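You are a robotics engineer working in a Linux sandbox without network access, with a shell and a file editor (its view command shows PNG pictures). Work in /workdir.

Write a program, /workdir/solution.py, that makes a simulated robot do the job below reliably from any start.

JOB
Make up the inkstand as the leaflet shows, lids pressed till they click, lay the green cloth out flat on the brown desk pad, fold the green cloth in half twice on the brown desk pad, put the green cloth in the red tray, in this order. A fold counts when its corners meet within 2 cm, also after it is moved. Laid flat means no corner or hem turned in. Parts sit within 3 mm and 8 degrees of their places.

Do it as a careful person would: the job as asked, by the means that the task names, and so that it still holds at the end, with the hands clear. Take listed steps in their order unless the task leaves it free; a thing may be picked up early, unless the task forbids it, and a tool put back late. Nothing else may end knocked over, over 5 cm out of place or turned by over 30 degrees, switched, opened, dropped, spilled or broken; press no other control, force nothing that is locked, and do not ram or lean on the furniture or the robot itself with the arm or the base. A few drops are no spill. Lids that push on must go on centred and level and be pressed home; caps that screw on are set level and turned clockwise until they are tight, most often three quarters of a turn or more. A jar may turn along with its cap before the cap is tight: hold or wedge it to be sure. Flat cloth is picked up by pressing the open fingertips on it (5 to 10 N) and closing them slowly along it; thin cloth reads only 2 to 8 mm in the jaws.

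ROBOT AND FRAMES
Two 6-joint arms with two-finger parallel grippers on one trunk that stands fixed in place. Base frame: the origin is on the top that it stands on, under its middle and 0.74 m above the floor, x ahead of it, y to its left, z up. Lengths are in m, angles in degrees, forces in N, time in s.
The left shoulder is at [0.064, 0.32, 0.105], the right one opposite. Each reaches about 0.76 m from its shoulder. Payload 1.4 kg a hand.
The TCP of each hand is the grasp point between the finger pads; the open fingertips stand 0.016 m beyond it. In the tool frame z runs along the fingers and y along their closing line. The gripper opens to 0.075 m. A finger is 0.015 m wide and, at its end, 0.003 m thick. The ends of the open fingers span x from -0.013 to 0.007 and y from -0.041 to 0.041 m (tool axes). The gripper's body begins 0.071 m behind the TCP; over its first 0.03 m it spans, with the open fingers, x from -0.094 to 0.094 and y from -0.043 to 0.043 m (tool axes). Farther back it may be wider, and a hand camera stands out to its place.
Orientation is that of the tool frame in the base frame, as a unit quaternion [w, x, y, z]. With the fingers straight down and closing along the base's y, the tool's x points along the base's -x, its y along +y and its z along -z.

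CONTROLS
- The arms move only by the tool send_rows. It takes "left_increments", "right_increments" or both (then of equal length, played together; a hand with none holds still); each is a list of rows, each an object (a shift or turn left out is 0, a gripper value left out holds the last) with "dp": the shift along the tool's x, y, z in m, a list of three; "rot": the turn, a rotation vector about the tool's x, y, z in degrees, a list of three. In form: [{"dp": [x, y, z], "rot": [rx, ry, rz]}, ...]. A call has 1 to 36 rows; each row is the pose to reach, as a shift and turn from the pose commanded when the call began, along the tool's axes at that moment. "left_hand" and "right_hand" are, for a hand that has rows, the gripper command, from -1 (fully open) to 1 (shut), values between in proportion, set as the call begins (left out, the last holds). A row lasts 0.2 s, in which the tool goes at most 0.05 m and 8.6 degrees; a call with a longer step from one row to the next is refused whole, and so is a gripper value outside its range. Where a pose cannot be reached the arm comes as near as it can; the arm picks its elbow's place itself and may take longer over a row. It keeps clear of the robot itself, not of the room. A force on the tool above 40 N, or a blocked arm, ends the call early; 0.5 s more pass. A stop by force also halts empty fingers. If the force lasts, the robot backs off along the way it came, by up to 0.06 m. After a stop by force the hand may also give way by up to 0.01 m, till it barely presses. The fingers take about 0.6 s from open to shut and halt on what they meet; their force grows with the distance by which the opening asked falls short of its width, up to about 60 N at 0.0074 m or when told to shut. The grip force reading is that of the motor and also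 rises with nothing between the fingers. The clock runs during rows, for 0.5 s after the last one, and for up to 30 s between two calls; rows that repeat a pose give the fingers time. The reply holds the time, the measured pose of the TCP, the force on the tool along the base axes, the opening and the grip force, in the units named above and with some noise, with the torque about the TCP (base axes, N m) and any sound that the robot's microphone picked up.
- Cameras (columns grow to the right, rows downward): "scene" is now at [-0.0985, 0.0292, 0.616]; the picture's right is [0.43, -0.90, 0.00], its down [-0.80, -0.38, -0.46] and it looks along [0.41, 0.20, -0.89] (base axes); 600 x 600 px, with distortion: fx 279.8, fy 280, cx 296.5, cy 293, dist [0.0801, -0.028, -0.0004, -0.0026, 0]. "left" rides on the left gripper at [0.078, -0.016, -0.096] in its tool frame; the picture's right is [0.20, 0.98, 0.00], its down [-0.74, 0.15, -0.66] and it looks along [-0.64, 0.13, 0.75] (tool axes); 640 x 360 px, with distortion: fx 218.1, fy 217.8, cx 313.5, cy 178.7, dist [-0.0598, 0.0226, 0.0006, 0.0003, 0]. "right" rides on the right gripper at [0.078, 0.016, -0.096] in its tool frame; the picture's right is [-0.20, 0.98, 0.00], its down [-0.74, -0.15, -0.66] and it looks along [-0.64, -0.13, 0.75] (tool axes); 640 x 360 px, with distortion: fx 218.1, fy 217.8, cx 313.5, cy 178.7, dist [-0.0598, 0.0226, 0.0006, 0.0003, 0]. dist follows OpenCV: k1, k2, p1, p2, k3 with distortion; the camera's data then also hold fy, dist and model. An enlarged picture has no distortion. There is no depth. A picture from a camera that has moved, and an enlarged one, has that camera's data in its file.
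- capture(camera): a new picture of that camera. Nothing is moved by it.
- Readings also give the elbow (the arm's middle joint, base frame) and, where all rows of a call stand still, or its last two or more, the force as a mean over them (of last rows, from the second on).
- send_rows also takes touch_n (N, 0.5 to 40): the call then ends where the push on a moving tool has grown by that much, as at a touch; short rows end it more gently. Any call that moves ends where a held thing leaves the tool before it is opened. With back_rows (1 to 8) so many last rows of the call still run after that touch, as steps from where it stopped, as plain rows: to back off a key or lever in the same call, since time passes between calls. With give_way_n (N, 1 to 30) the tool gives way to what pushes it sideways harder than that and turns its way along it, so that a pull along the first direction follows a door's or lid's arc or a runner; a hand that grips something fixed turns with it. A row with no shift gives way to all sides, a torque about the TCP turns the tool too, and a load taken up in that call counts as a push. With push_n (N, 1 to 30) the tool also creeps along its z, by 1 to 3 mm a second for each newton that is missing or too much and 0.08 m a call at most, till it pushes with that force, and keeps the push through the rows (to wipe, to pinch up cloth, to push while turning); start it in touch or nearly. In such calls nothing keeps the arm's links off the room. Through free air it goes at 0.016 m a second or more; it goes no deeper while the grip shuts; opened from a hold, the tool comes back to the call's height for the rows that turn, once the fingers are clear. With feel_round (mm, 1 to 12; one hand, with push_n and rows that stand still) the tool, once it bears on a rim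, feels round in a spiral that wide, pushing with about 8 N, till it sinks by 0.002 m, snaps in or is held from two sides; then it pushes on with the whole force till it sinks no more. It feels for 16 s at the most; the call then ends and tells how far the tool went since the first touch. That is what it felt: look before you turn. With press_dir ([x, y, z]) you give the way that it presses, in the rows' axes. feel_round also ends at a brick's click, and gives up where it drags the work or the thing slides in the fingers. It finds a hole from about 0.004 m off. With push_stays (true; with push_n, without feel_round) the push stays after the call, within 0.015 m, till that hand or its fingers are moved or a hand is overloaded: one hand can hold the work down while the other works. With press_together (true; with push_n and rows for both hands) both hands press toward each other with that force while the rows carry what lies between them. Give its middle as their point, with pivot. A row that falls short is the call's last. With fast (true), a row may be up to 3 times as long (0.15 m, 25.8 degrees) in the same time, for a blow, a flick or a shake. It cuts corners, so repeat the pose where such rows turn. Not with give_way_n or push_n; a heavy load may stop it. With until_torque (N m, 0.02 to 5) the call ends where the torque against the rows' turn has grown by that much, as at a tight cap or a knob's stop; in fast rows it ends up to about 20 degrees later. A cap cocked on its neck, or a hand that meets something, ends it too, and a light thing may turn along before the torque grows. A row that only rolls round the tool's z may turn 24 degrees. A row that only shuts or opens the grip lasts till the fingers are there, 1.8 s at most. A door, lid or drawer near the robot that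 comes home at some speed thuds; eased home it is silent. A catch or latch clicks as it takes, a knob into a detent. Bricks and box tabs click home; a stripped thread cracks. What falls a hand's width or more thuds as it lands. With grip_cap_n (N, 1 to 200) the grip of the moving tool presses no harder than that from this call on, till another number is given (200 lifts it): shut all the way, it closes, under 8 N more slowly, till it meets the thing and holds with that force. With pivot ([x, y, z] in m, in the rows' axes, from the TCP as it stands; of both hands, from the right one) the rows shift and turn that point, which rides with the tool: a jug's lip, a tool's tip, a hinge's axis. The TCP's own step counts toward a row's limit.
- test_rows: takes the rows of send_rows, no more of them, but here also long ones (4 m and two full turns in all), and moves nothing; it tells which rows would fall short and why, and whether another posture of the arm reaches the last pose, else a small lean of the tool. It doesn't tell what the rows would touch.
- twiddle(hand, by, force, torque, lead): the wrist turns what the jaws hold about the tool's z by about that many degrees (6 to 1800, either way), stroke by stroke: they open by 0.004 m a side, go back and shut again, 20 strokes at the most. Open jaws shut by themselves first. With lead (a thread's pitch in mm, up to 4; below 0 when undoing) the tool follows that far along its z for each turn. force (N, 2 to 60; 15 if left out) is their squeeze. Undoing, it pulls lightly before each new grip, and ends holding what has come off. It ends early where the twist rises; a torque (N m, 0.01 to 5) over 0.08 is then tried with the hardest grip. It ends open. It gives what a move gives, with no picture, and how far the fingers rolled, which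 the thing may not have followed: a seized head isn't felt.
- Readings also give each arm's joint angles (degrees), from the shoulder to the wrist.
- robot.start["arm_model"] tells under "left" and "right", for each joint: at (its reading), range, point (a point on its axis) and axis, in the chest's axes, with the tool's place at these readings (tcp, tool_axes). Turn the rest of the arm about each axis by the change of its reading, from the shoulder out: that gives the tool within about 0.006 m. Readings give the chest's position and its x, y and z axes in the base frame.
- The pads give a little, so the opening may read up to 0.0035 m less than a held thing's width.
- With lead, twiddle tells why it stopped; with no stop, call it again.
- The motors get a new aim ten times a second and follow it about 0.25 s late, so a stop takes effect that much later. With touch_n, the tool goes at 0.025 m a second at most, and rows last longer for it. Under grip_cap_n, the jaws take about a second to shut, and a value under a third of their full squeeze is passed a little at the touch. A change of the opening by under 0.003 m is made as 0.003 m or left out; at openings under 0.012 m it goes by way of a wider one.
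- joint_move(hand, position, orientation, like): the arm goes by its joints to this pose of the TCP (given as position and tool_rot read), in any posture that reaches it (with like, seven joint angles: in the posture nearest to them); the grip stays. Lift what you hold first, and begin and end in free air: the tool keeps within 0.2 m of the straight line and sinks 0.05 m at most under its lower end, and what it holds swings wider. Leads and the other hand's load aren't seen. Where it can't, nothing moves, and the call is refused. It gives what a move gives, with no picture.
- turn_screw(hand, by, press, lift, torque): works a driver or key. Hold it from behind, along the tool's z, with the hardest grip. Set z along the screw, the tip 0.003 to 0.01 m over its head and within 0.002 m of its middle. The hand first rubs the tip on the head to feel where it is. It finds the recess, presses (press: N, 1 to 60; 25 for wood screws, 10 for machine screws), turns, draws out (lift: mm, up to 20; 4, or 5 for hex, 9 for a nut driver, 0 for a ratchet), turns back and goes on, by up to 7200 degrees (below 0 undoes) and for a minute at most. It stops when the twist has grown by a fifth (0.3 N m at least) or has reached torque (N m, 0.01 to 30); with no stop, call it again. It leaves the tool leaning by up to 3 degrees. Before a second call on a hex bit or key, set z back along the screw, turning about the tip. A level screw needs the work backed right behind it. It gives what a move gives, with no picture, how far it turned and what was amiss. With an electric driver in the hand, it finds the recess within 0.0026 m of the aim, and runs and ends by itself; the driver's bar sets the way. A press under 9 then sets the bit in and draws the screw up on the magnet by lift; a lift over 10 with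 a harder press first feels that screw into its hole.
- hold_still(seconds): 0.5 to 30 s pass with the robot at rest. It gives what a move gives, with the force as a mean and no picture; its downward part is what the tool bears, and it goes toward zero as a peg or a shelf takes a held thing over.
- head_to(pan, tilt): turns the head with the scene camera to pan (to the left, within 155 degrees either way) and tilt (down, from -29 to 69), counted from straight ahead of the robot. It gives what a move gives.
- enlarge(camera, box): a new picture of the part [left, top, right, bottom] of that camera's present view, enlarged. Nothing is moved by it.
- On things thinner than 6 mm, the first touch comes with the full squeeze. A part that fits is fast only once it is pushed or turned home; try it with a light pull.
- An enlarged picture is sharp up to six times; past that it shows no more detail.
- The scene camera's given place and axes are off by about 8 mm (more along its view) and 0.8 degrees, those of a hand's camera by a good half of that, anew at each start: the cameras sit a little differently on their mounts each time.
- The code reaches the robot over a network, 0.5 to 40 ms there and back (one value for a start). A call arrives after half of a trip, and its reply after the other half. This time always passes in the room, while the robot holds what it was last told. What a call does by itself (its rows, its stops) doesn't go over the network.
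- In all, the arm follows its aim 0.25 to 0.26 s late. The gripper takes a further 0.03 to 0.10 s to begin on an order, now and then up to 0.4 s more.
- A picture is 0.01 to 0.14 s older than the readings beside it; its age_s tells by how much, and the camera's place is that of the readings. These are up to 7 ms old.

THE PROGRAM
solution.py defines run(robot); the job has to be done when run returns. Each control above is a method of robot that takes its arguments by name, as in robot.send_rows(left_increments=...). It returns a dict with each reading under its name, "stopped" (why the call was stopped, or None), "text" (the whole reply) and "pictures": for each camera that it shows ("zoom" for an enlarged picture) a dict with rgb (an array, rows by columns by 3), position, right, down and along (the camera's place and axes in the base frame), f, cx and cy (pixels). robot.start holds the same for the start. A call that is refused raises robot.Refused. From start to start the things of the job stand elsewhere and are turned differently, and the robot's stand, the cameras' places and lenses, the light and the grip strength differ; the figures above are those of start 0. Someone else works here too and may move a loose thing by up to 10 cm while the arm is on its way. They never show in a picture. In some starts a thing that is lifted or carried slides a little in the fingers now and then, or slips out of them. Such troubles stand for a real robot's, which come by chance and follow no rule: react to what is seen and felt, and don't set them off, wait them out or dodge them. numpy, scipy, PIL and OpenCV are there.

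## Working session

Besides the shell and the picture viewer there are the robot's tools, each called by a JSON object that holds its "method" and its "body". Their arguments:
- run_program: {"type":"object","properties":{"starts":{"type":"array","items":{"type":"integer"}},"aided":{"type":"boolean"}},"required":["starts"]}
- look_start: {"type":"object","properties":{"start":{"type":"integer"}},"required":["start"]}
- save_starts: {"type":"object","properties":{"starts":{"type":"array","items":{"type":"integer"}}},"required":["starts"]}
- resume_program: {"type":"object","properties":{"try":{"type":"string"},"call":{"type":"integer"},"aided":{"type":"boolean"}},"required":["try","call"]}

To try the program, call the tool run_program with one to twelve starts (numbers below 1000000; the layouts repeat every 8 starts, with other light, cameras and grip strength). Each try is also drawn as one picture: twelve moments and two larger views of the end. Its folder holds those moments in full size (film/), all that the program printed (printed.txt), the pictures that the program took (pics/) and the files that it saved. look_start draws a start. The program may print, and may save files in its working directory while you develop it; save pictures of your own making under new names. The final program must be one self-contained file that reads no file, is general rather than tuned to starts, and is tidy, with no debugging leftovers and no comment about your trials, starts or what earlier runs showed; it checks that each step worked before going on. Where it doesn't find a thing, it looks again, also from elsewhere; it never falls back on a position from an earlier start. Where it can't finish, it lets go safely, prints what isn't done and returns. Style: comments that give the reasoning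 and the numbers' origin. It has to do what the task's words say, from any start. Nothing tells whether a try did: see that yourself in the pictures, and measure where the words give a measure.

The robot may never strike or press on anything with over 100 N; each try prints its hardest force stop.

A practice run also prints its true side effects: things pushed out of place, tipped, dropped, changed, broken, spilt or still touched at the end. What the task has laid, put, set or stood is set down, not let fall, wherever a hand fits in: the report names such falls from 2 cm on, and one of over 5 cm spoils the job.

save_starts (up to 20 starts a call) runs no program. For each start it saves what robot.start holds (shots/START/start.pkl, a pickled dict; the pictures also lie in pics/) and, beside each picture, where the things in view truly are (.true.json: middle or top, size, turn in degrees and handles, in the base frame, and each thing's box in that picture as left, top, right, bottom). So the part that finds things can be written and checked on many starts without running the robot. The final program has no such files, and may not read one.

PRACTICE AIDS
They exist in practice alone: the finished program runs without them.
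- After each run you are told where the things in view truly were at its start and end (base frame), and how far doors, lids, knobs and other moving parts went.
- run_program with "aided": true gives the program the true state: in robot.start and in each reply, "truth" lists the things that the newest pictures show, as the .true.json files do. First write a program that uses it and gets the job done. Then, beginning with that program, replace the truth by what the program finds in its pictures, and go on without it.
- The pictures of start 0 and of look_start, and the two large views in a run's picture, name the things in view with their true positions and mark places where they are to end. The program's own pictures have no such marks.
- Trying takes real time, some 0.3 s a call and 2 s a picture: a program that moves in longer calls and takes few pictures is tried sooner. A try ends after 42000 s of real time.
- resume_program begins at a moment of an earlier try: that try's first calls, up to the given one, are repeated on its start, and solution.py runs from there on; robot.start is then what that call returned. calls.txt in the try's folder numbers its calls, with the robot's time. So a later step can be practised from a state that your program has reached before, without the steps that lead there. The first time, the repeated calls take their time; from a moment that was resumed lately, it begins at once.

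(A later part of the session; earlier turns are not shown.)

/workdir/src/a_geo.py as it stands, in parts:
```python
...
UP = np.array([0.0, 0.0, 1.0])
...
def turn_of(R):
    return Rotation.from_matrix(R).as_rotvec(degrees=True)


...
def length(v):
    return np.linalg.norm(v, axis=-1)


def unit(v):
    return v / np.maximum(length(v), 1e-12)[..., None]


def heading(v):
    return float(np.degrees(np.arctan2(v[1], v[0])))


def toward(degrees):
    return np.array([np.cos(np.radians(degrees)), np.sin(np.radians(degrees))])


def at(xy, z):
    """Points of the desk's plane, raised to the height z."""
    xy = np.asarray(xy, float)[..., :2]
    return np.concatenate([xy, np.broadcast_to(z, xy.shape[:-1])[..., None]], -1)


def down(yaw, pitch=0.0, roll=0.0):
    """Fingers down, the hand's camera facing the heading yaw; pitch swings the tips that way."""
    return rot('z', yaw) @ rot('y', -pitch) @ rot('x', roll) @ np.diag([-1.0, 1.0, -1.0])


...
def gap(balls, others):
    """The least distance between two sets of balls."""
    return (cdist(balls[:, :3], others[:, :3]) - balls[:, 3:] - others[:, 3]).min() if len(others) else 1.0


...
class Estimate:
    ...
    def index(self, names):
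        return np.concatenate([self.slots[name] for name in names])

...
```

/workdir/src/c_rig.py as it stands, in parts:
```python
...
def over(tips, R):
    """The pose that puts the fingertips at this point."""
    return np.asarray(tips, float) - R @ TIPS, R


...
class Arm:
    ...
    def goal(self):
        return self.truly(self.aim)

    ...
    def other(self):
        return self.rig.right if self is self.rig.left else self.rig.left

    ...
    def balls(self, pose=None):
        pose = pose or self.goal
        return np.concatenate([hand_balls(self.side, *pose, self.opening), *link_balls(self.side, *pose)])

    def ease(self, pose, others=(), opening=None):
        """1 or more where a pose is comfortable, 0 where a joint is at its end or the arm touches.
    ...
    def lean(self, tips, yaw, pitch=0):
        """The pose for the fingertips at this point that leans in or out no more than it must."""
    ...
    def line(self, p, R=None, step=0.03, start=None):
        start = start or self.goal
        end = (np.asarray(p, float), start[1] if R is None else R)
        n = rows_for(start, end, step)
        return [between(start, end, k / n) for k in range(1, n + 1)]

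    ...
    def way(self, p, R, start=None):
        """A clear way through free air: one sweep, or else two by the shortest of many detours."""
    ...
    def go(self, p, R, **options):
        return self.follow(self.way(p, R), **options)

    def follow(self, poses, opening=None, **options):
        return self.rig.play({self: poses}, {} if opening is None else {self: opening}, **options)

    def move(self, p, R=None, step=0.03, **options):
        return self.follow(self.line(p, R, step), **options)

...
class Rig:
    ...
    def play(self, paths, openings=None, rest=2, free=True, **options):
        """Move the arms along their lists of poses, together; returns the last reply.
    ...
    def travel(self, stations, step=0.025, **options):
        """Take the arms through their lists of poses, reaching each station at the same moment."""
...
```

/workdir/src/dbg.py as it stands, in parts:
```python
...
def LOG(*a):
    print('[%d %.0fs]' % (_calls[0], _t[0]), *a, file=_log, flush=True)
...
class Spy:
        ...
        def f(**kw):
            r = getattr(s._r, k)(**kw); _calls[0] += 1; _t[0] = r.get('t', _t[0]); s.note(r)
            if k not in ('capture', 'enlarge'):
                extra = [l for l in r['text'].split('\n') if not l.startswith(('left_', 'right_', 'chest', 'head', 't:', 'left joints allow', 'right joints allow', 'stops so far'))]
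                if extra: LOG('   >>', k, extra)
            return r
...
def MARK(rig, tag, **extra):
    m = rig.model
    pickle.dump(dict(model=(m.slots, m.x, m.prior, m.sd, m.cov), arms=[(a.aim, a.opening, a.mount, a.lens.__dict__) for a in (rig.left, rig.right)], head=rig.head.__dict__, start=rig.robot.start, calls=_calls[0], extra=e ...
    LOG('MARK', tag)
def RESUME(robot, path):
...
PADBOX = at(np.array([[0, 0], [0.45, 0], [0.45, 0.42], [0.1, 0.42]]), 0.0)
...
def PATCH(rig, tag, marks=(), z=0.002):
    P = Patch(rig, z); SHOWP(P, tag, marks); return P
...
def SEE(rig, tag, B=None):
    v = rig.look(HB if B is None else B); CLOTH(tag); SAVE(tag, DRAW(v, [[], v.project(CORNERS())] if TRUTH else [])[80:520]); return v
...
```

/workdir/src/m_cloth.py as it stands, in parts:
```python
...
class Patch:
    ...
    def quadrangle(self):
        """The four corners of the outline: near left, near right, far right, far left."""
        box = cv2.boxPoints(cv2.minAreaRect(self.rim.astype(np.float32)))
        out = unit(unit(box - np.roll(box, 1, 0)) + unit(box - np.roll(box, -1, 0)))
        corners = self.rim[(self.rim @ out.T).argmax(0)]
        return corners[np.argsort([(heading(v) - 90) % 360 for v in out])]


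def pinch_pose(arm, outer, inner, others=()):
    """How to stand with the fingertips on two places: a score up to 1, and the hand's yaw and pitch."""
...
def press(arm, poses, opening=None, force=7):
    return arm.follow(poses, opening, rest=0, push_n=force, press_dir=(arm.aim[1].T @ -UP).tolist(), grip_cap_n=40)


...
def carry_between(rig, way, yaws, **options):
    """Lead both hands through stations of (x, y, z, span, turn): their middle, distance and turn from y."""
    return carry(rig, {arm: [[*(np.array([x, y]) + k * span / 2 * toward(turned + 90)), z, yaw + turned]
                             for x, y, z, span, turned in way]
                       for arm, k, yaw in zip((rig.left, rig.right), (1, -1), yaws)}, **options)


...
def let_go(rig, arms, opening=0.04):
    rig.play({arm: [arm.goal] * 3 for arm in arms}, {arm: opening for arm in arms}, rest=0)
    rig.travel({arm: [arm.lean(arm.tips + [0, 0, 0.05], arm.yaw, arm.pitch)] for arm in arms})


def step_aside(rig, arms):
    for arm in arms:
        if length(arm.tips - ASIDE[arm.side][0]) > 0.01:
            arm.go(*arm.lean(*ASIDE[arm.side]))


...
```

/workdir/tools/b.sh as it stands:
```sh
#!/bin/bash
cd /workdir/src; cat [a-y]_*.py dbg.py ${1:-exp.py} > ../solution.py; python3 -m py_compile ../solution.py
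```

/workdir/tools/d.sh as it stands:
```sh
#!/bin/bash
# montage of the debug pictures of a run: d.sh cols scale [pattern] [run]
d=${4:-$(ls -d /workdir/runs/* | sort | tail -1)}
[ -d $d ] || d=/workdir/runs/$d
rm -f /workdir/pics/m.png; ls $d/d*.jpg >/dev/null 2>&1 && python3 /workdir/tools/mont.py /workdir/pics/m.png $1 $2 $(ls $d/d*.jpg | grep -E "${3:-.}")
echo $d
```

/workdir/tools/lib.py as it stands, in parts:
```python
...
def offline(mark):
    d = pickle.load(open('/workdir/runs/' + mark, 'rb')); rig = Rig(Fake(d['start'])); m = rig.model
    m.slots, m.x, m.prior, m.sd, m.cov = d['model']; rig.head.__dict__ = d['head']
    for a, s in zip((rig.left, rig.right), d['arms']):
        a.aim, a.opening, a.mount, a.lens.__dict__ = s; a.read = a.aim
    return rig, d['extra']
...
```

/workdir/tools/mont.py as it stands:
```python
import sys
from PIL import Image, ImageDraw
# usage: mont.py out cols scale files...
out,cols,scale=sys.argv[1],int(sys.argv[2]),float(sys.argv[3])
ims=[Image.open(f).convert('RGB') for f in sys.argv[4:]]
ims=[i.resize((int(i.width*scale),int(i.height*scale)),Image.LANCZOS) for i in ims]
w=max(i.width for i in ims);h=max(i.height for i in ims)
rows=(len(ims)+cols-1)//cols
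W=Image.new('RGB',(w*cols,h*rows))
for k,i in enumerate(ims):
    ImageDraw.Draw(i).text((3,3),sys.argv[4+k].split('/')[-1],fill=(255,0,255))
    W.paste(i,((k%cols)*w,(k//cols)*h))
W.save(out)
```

View /workdir/pics/m.png

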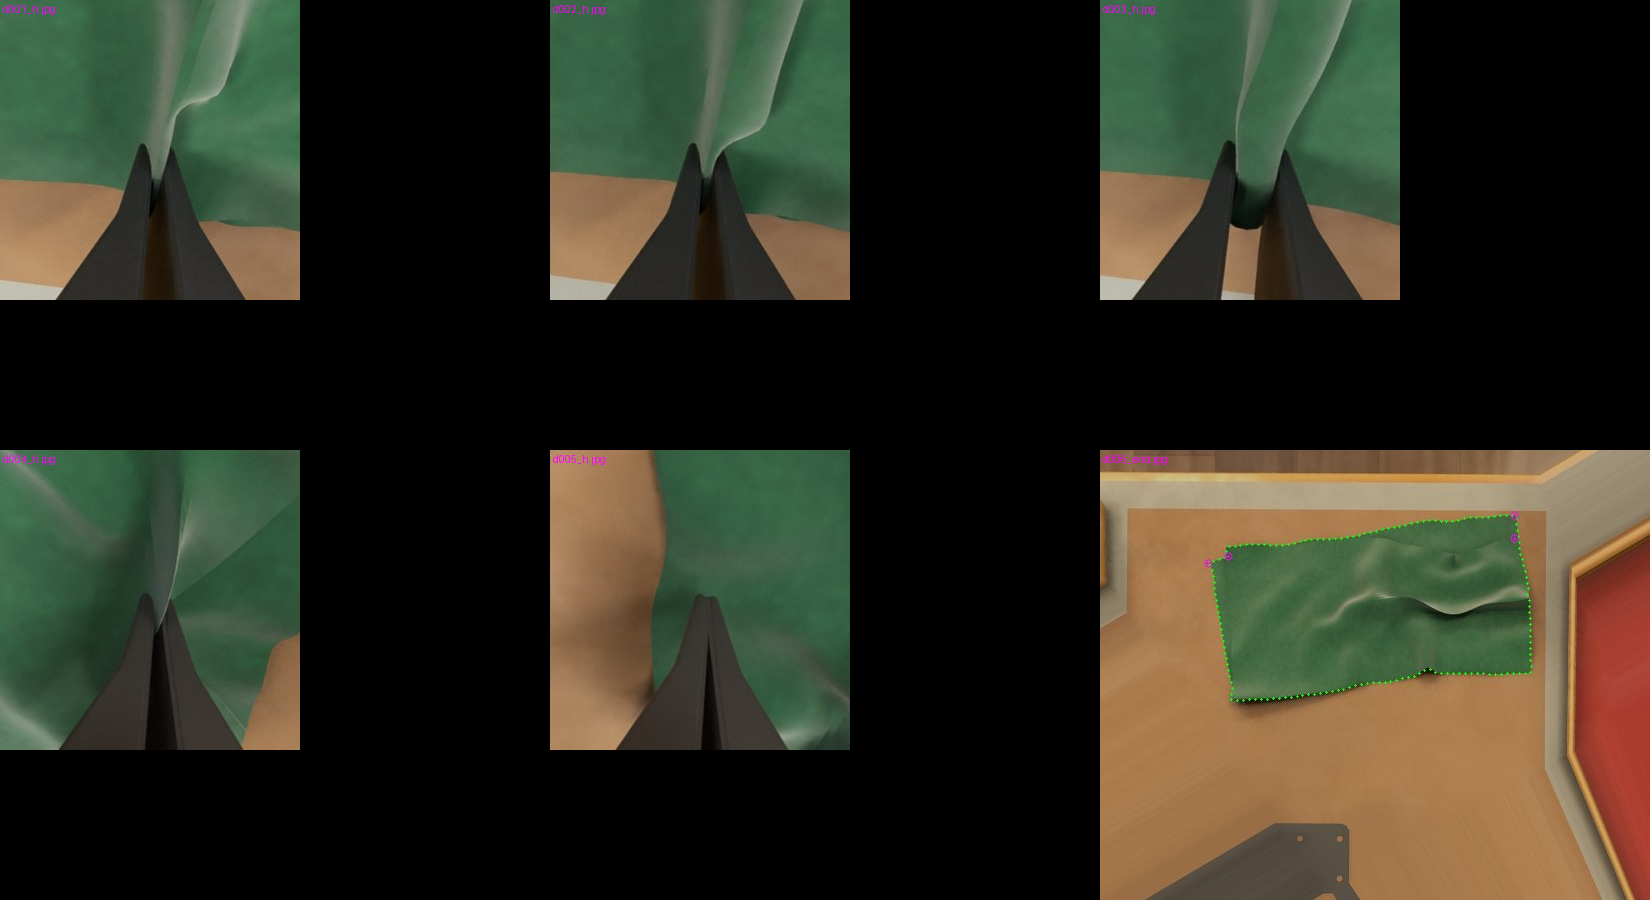

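```bash
cd /workdir
cat > /tmp/t.py <<'EOF'
exec(open('/workdir/tools/lib.py').read())
rig,e=offline('038_start0/mark_strip.pkl'); L,R=rig.left,rig.right
L.opening=R.opening=0.047
for pl,pr in [(-25,40),(-15,40),(-10,45),(-20,35),(0,50),(-15,50)]:
  out=[]
  for c,z,t in [((0.28,0.168),0,0),((0.28,0.168),0.14,0),((0.36,0.13),0.16,45),((0.48,0.11),0.16,90),((0.48,0.11),0.05,90),((0.23,0.11),0.01,90)]:
    c=np.array(c);a=L.lean(at(c+0.064*toward(t),z),t,pl);b=R.lean(at(c-0.064*toward(t),z),t,pr)
    out.append('%.3f(%d,%d)'%(gap(L.balls(a),R.balls(b)),length(turn_of(a[1].T@down(t,pl))),length(turn_of(b[1].T@down(t,pr)))))
  print(pl,pr,*out)
EOF
python3 /tmp/t.py
```

```text
-25 40 -0.013(9,0) 0.018(33,6) 0.048(27,0) 0.089(9,6) 0.073(1,0) 0.070(21,0)
-15 40 -0.013(0,0) 0.015(24,6) 0.032(21,0) 0.069(12,6) 0.050(1,0) 0.051(21,0)
-10 45 -0.022(0,9) 0.017(17,6) 0.037(18,0) 0.064(12,2) 0.051(1,0) 0.052(21,0)
-20 35 -0.008(3,0) 0.013(27,9) 0.028(24,0) 0.073(12,9) 0.050(1,0) 0.049(21,0)
0 50 -0.029(0,12) 0.020(9,6) 0.036(15,0) 0.051(15,0) 0.044(1,0) 0.038(21,2)
-15 50 -0.025(0,12) 0.024(24,6) 0.054(21,0) 0.081(12,0) 0.073(1,0) 0.067(21,2)
```

```bash
cd /workdir && cat > /tmp/t.py <<'EOF'
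exec(open('/workdir/tools/lib.py').read())
rig,e=offline('038_start0/mark_strip.pkl'); L,R=rig.left,rig.right
L.opening=R.opening=0.047
for t in (0,10,20,30,45):
 for c in [(0.24,0.18),(0.28,0.18),(0.31,0.17),(0.34,0.17)]:
  c=np.array(c);best=[]
  for yl in (t,t-180):
   for pl in range(-35,50,5):
    for pr in range(0,60,5):
      a=over(at(c+0.064*toward(t),0),down(yl,pl));b=over(at(c-0.064*toward(t),0),down(t,pr))
      if min(L.ease(a),R.ease(b))>0.6: best.append((round(gap(L.balls(a),R.balls(b)),3),yl,pl,pr))
  print(t,c,sorted(best)[::-1][:3])
EOF
python3 /tmp/t.py
```

```text
0 [0.24 0.18] [(-0.005, 0, -10, 20), (-0.008, 0, -15, 20), (-0.01, 0, -20, 20)]
0 [0.28 0.18] [(-0.008, 0, 10, 30), (-0.008, 0, 5, 30), (-0.008, 0, 0, 30)]
0 [0.31 0.17] [(0.007, 0, 15, 40), (0.007, 0, 10, 40), (0.007, 0, 5, 40)]
0 [0.34 0.17] [(0.021, 0, 10, 45), (0.018, 0, 15, 45), (0.018, 0, 5, 45)]
10 [0.24 0.18] [(0.015, 10, -20, 20), (0.015, 10, -25, 20), (0.013, 10, -30, 20)]
10 [0.28 0.18] [(0.017, 10, -15, 25), (0.017, 10, -20, 25), (0.014, 10, -10, 30)]
10 [0.31 0.17] [(0.032, 10, -15, 35), (0.03, 10, -5, 40), (0.03, 10, -10, 40)]
10 [0.34 0.17] [(0.042, 10, -5, 45), (0.039, 10, -10, 45), (0.037, 10, -10, 40)]
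20 [0.24 0.18] [(0.037, 20, -25, 25), (0.037, 20, -30, 25), (0.037, 20, -30, 20)]
20 [0.28 0.18] [(0.043, 20, -25, 30), (0.04, 20, -20, 35), (0.04, 20, -25, 35)]
20 [0.31 0.17] [(0.061, 20, -20, 40), (0.06, 20, -15, 45), (0.06, 20, -20, 45)]
20 [0.34 0.17] [(0.062, 20, -15, 45), (0.052, 20, -10, 45), (0.051, 20, -15, 40)]
30 [0.24 0.18] [(0.052, 30, -35, 25), (0.052, 30, -35, 20), (0.051, 30, -30, 25)]
30 [0.28 0.18] [(0.073, 30, -30, 35), (0.072, 30, -20, 45), (0.072, 30, -25, 45)]
30 [0.31 0.17] [(0.085, 30, -25, 45), (0.073, 30, -20, 45), (0.073, 30, -25, 40)]
30 [0.34 0.17] [(0.073, 30, -20, 45), (0.062, 30, -15, 45), (0.062, 30, -20, 40)]
45 [0.24 0.18] [(0.07, 45, -35, 30), (0.069, 45, -30, 35), (0.069, 45, -35, 35)]
45 [0.28 0.18] [(0.096, 45, -30, 45), (0.096, 45, -35, 45), (0.096, 45, -35, 40)]
45 [0.31 0.17] [(0.108, 45, -35, 45), (0.096, 45, -30, 45), (0.096, 45, -35, 40)]
45 [0.34 0.17] [(0.096, 45, -30, 45), (0.085, 45, -25, 45), (0.085, 45, -30, 40)]
```

```bash
cd /workdir && cat > src/exp.py <<'EOF'
def set_on(arm, a, b, others=None, force=7):
    score, arm.yaw, arm.pitch = pinch_pose(arm, a, b, arm.other.balls() if others is None else others)
    R, spot, arm.opening = down(arm.yaw, arm.pitch), (a + b) / 2, length(a - b) - 0.003
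    path = arm.way(*over(at(spot, 0.035), R))
    arm.follow(path + arm.line(*over(at(spot, 0.008), R), 0.015, path[-1]), arm.opening)
    press(arm, [arm.goal] * 5, force=force)
    LOG('set', arm.side, 'score %.2f yaw %.0f pitch %.0f' % (score, arm.yaw, arm.pitch), arm.tips, arm.force)
def main(robot):
    rig, e = RESUME(robot, '/workdir/runs/037_start0/mark_hang.pkl'); L, R = rig.left, rig.right
    span = length(L.tips - R.tips) + 0.004
    carry_between(rig, [(0.48, 0.20, 0.16, span, 0), (0.48, 0.20, 0.06, span, 0), (0.43, 0.20, 0.025, span, 0), (0.33, 0.185, 0.02, span, 15), (0.27, 0.168, 0.02, span, 15), (0.238, 0.16, 0.006, span, 15)], (90, 90))
    let_go(rig, [L, R], 0.06)
    for pitch in (0, -15, -30, 15, 30, 45, 0):
        L.go(*over([0.38, 0.39, 0.02], down(0, pitch)), opening=0.03); L.move(L.goal[0] - 0.01 * UP); press(L, [L.goal] * 6, force=5); LOG(pitch, L.tips, L.force); L.move(L.goal[0] + 0.02 * UP)
    step_aside(rig, [R, L])
    P = PATCH(rig, 'end'); MARK(rig, 'strip')
    q = P.quadrangle()
    d, n = unit(q[0] + q[3] - q[1] - q[2]), unit(q[2] + q[3] - q[0] - q[1])
    M, N = (q[0] + q[1]) / 2 + 0.014 * n, (q[2] + q[3]) / 2 - 0.016 * n
    set_on(R, M + 0.025 * d, M - 0.025 * d, L.balls(over(at(N, 0), down(heading(n), -15))))
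    set_on(L, N + 0.025 * d, N - 0.025 * d)
    rig.play({a: [a.goal] * 6 for a in (L, R)}, {L: 0.0, R: 0.0}, rest=0, grip_cap_n=40)
    LOG(L.width, R.width, L.force, R.force)
    rig.travel({a: [(a.goal[0] + 0.015 * UP, a.goal[1])] for a in (L, R)})
    LOG(L.width, R.width); SEE(rig, 'low', PADBOX); MARK(rig, 'pinched')
EOF
tools/b.sh
```

```text
(no output)
```

{"method": "resume_program", "body": {"try": "037_start0", "call": 181, "aided": true}}

```text
start 0: the program ran to its end; ended at 303 s after 13 calls; force stops 0; side effects: none; picture: runs/040_start0/film.png
truly, at the start (base frame, m): inkstand base middle [0.11, 0.538, 0.015], turned 94.0 degrees; inkwell middle [0.278, 0.631, 0.027], turned 97.0 degrees; pen socket middle [0.375, 0.525, 0.022], turned 92.0 degrees; desk pen middle [0.355, 0.474, 0.066], turned 92.0 degrees; inkwell middle [0.35, 0.634, 0.027], turned 88.0 degrees; pen socket middle [0.259, 0.522, 0.022], turned 92.0 degrees; desk pen middle [0.283, 0.471, 0.066], turned 92.0 degrees; sand shaker middle [0.317, 0.524, 0.028], turned 92.0 degrees; inkwell lid middle [0.351, 0.574, 0.015], turned 92.0 degrees; inkwell lid middle [0.279, 0.571, 0.015], turned 92.0 degrees; green cloth middle [0.185, 0.217, 0.025], its own corners [[0.276, 0.157, 0.006], [0.256, 0.236, 0.001], [0.128, 0.3, 0.001], [0.152, 0.144, 0.001]], 18% lying open; brown desk pad top [0.2, 0.215, 0.0], turned 90.0 degrees; red tray inside top [0.235, -0.137, 0.005], turned 90.0 degrees; inkstand leaflet middle [-0.139, 0.569, 0.133], turned 78.0 degrees; red tray middle [0.235, -0.137, 0.011], turned 90.0 degrees; inkstand parts tray middle [0.316, 0.558, 0.019], turned 92.0 degrees
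truly, at the end (base frame, m): inkstand base middle [0.11, 0.538, 0.015], turned 94.0 degrees; inkwell middle [0.278, 0.631, 0.027], turned 97.0 degrees; inkwell middle [0.35, 0.634, 0.027], turned 88.0 degrees; pen socket middle [0.259, 0.522, 0.022], turned 92.0 degrees; desk pen middle [0.283, 0.471, 0.066], turned 92.0 degrees; sand shaker middle [0.317, 0.524, 0.028], turned 92.0 degrees; inkwell lid middle [0.351, 0.574, 0.015], turned 92.0 degrees; inkwell lid middle [0.279, 0.571, 0.015], turned 92.0 degrees; green cloth middle [0.303, 0.182, 0.001], its own corners [[0.416, 0.045, 0.001], [0.333, 0.344, 0.008], [0.332, 0.354, 0.001], [0.415, 0.051, 0.001]], 51% lying open; brown desk pad top [0.2, 0.215, 0.0], turned 90.0 degrees; red tray inside top [0.235, -0.137, 0.005], turned 90.0 degrees; inkstand parts tray middle [0.316, 0.558, 0.019], turned 92.0 degrees; red tray middle [0.235, -0.137, 0.011], turned 90.0 degrees
```

```bash
cd /workdir && d=$(tools/d.sh 3 1); cut -c1-230 $d/log.txt
```

```text
[188 296s] 0 [ 0.3779  0.3907 -0.0005] [ 0.1 -0.8  4.2]
[192 301s] -15 [0.3799 0.3895 0.003 ] [4.  0.6 6.7]
[194 303s]    >> send_rows ['left hand out of reach, approached as far as the arm can: row 2 (row 2: joint 4 at its end (1 is at the shoulder); short by 0.006 m and 7.0 degrees)']
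[194 303s] FAILED Trouble('a pose was out of reach') [('main', 1237), ('go', 605), ('follow', 608), ('play', 699)]
```

View /workdir/pics/m.png

```text
The path /workdir/pics/m.png does not exist. Please provide a valid path.
```

```bash
cd /workdir && python3 - <<'EOF'
s=open('src/exp.py').read()
a=s.index("    span = length(L.tips"); b=s.index("        L.go(*over([0.38")
s=s[:a]+"    _calls[0] = 187\n    for a in (L, R): a.aim = a.read; a.opening = 0.06\n    for pitch in (0, -8, -20, -32, 8, 20, 35, 0):\n"+s[b:]
s=s.replace("[0.38, 0.39, 0.02]","[0.27, 0.385, 0.025]").replace("- 0.016 * n","- 0.024 * n")
open('src/exp.py','w').write(s)
EOF
tools/b.sh; sed -n 183,188p runs/040_start0/calls.txt | cut -c1-150
```

```text
183 286.0 s send_rows
184 287.6 s send_rows
185 289.1 s send_rows
186 293.0 s send_rows
187 294.1 s send_rows
188 295.9 s send_rows
```

{"method": "resume_program", "body": {"try": "040_start0", "call": 185, "aided": true}}

```text
start 0: the program ran to its end; ended at 358 s after 44 calls; force stops 0; side effects: signing cloth is still touched; picture: runs/041_start0/film.png
truly, at the start (base frame, m): inkstand base middle [0.11, 0.538, 0.015], turned 94.0 degrees; inkwell middle [0.278, 0.631, 0.027], turned 97.0 degrees; pen socket middle [0.375, 0.525, 0.022], turned 92.0 degrees; desk pen middle [0.355, 0.474, 0.066], turned 92.0 degrees; inkwell middle [0.35, 0.634, 0.027], turned 88.0 degrees; pen socket middle [0.259, 0.522, 0.022], turned 92.0 degrees; desk pen middle [0.283, 0.471, 0.066], turned 92.0 degrees; sand shaker middle [0.317, 0.524, 0.028], turned 92.0 degrees; inkwell lid middle [0.351, 0.574, 0.015], turned 92.0 degrees; inkwell lid middle [0.279, 0.571, 0.015], turned 92.0 degrees; green cloth middle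 [0.185, 0.217, 0.025], its own corners [[0.276, 0.157, 0.006], [0.256, 0.236, 0.001], [0.128, 0.3, 0.001], [0.152, 0.144, 0.001]], 18% lying open; brown desk pad top [0.2, 0.215, 0.0], turned 90.0 degrees; red tray inside top [0.235, -0.137, 0.005], turned 90.0 degrees; inkstand leaflet middle [-0.139, 0.569, 0.133], turned 78.0 degrees; red tray middle [0.235, -0.137, 0.011], turned 90.0 degrees; inkstand parts tray middle [0.316, 0.558, 0.019], turned 92.0 degrees
truly, at the end (base frame, m): inkstand base middle [0.11, 0.538, 0.015], turned 94.0 degrees; inkwell middle [0.278, 0.631, 0.027], turned 97.0 degrees; pen socket middle [0.375, 0.525, 0.022], turned 92.0 degrees; desk pen middle [0.355, 0.474, 0.066], turned 92.0 degrees; inkwell middle [0.35, 0.634, 0.027], turned 88.0 degrees; pen socket middle [0.259, 0.522, 0.022], turned 92.0 degrees; desk pen middle [0.283, 0.471, 0.066], turned 92.0 degrees; sand shaker middle [0.317, 0.524, 0.028], turned 92.0 degrees; inkwell lid middle [0.351, 0.574, 0.015], turned 92.0 degrees; inkwell lid middle [0.279, 0.571, 0.015], turned 92.0 degrees; green cloth middle [0.305, 0.179, 0.006], its own corners [[0.412, 0.069, 0.001], [0.347, 0.307, 0.005], [0.326, 0.34, 0.001], [0.41, 0.071, 0.001]], 42% lying open; brown desk pad top [0.2, 0.215, 0.0], turned 90.0 degrees; red tray inside top [0.235, -0.137, 0.005], turned 90.0 degrees; red tray middle [0.235, -0.137, 0.011], turned 90.0 degrees; inkstand parts tray middle [0.316, 0.558, 0.019], turned 92.0 degrees
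```

```bash
cd /workdir && d=$(tools/d.sh 3 1); cut -c1-230 $d/log.txt; tail -2 $d/calls.txt | cut -c1-100
```

```text
[190 297s] 0 [0.268  0.3849 0.0052] [ 1.4 -0.7  0.7]
[194 302s] -8 [0.2711 0.3841 0.0021] [ 0.  -0.6  1. ]
[198 307s] -20 [0.2693 0.3854 0.0033] [ 9.   1.1 13.3]
[202 313s] -32 [0.2694 0.3855 0.0063] [7.4 0.7 9.2]
[206 319s] 8 [0.269  0.385  0.0097] [ 0.3 -0.7  1.1]
[210 324s] 20 [0.2709 0.3847 0.0072] [1.2 0.8 1.4]
[214 330s] 35 [0.2703 0.3847 0.0002] [-3.  -1.1 11.2]
[218 336s] 0 [0.2699 0.3848 0.0053] [2.  1.  0.9]
[223 342s] CLOTH 1 end area 0.53 [[0.416, 0.045, 0.001], [0.333, 0.344, 0.008], [0.332, 0.354, 0.001], [0.415, 0.051, 0.001]] 0.51 0.01 {}
[223 342s] MARK strip
[225 349s] set right score 0.63 yaw 22 pitch 40 [0.2439 0.1688 0.0058] [-0.9  0.3  7.5]
[227 354s] set left score 0.80 yaw 30 pitch -15 [0.3502 0.1917 0.0041] [1.1 0.3 8.9]
[228 357s] 0.0023 0.002 [ 3.5 -0.5  6.6] [-1.  -3.8  2.3]
[229 358s] 0.0023 0.002
[230 358s] CLOTH low [[0.412, 0.069, 0.001], [0.347, 0.307, 0.005], [0.326, 0.34, 0.001], [0.41, 0.071, 0.001]] 0.42 0.036 {}
[230 358s] MARK pinched
228 358.1 s send_rows
229 358.1 s enlarge
```

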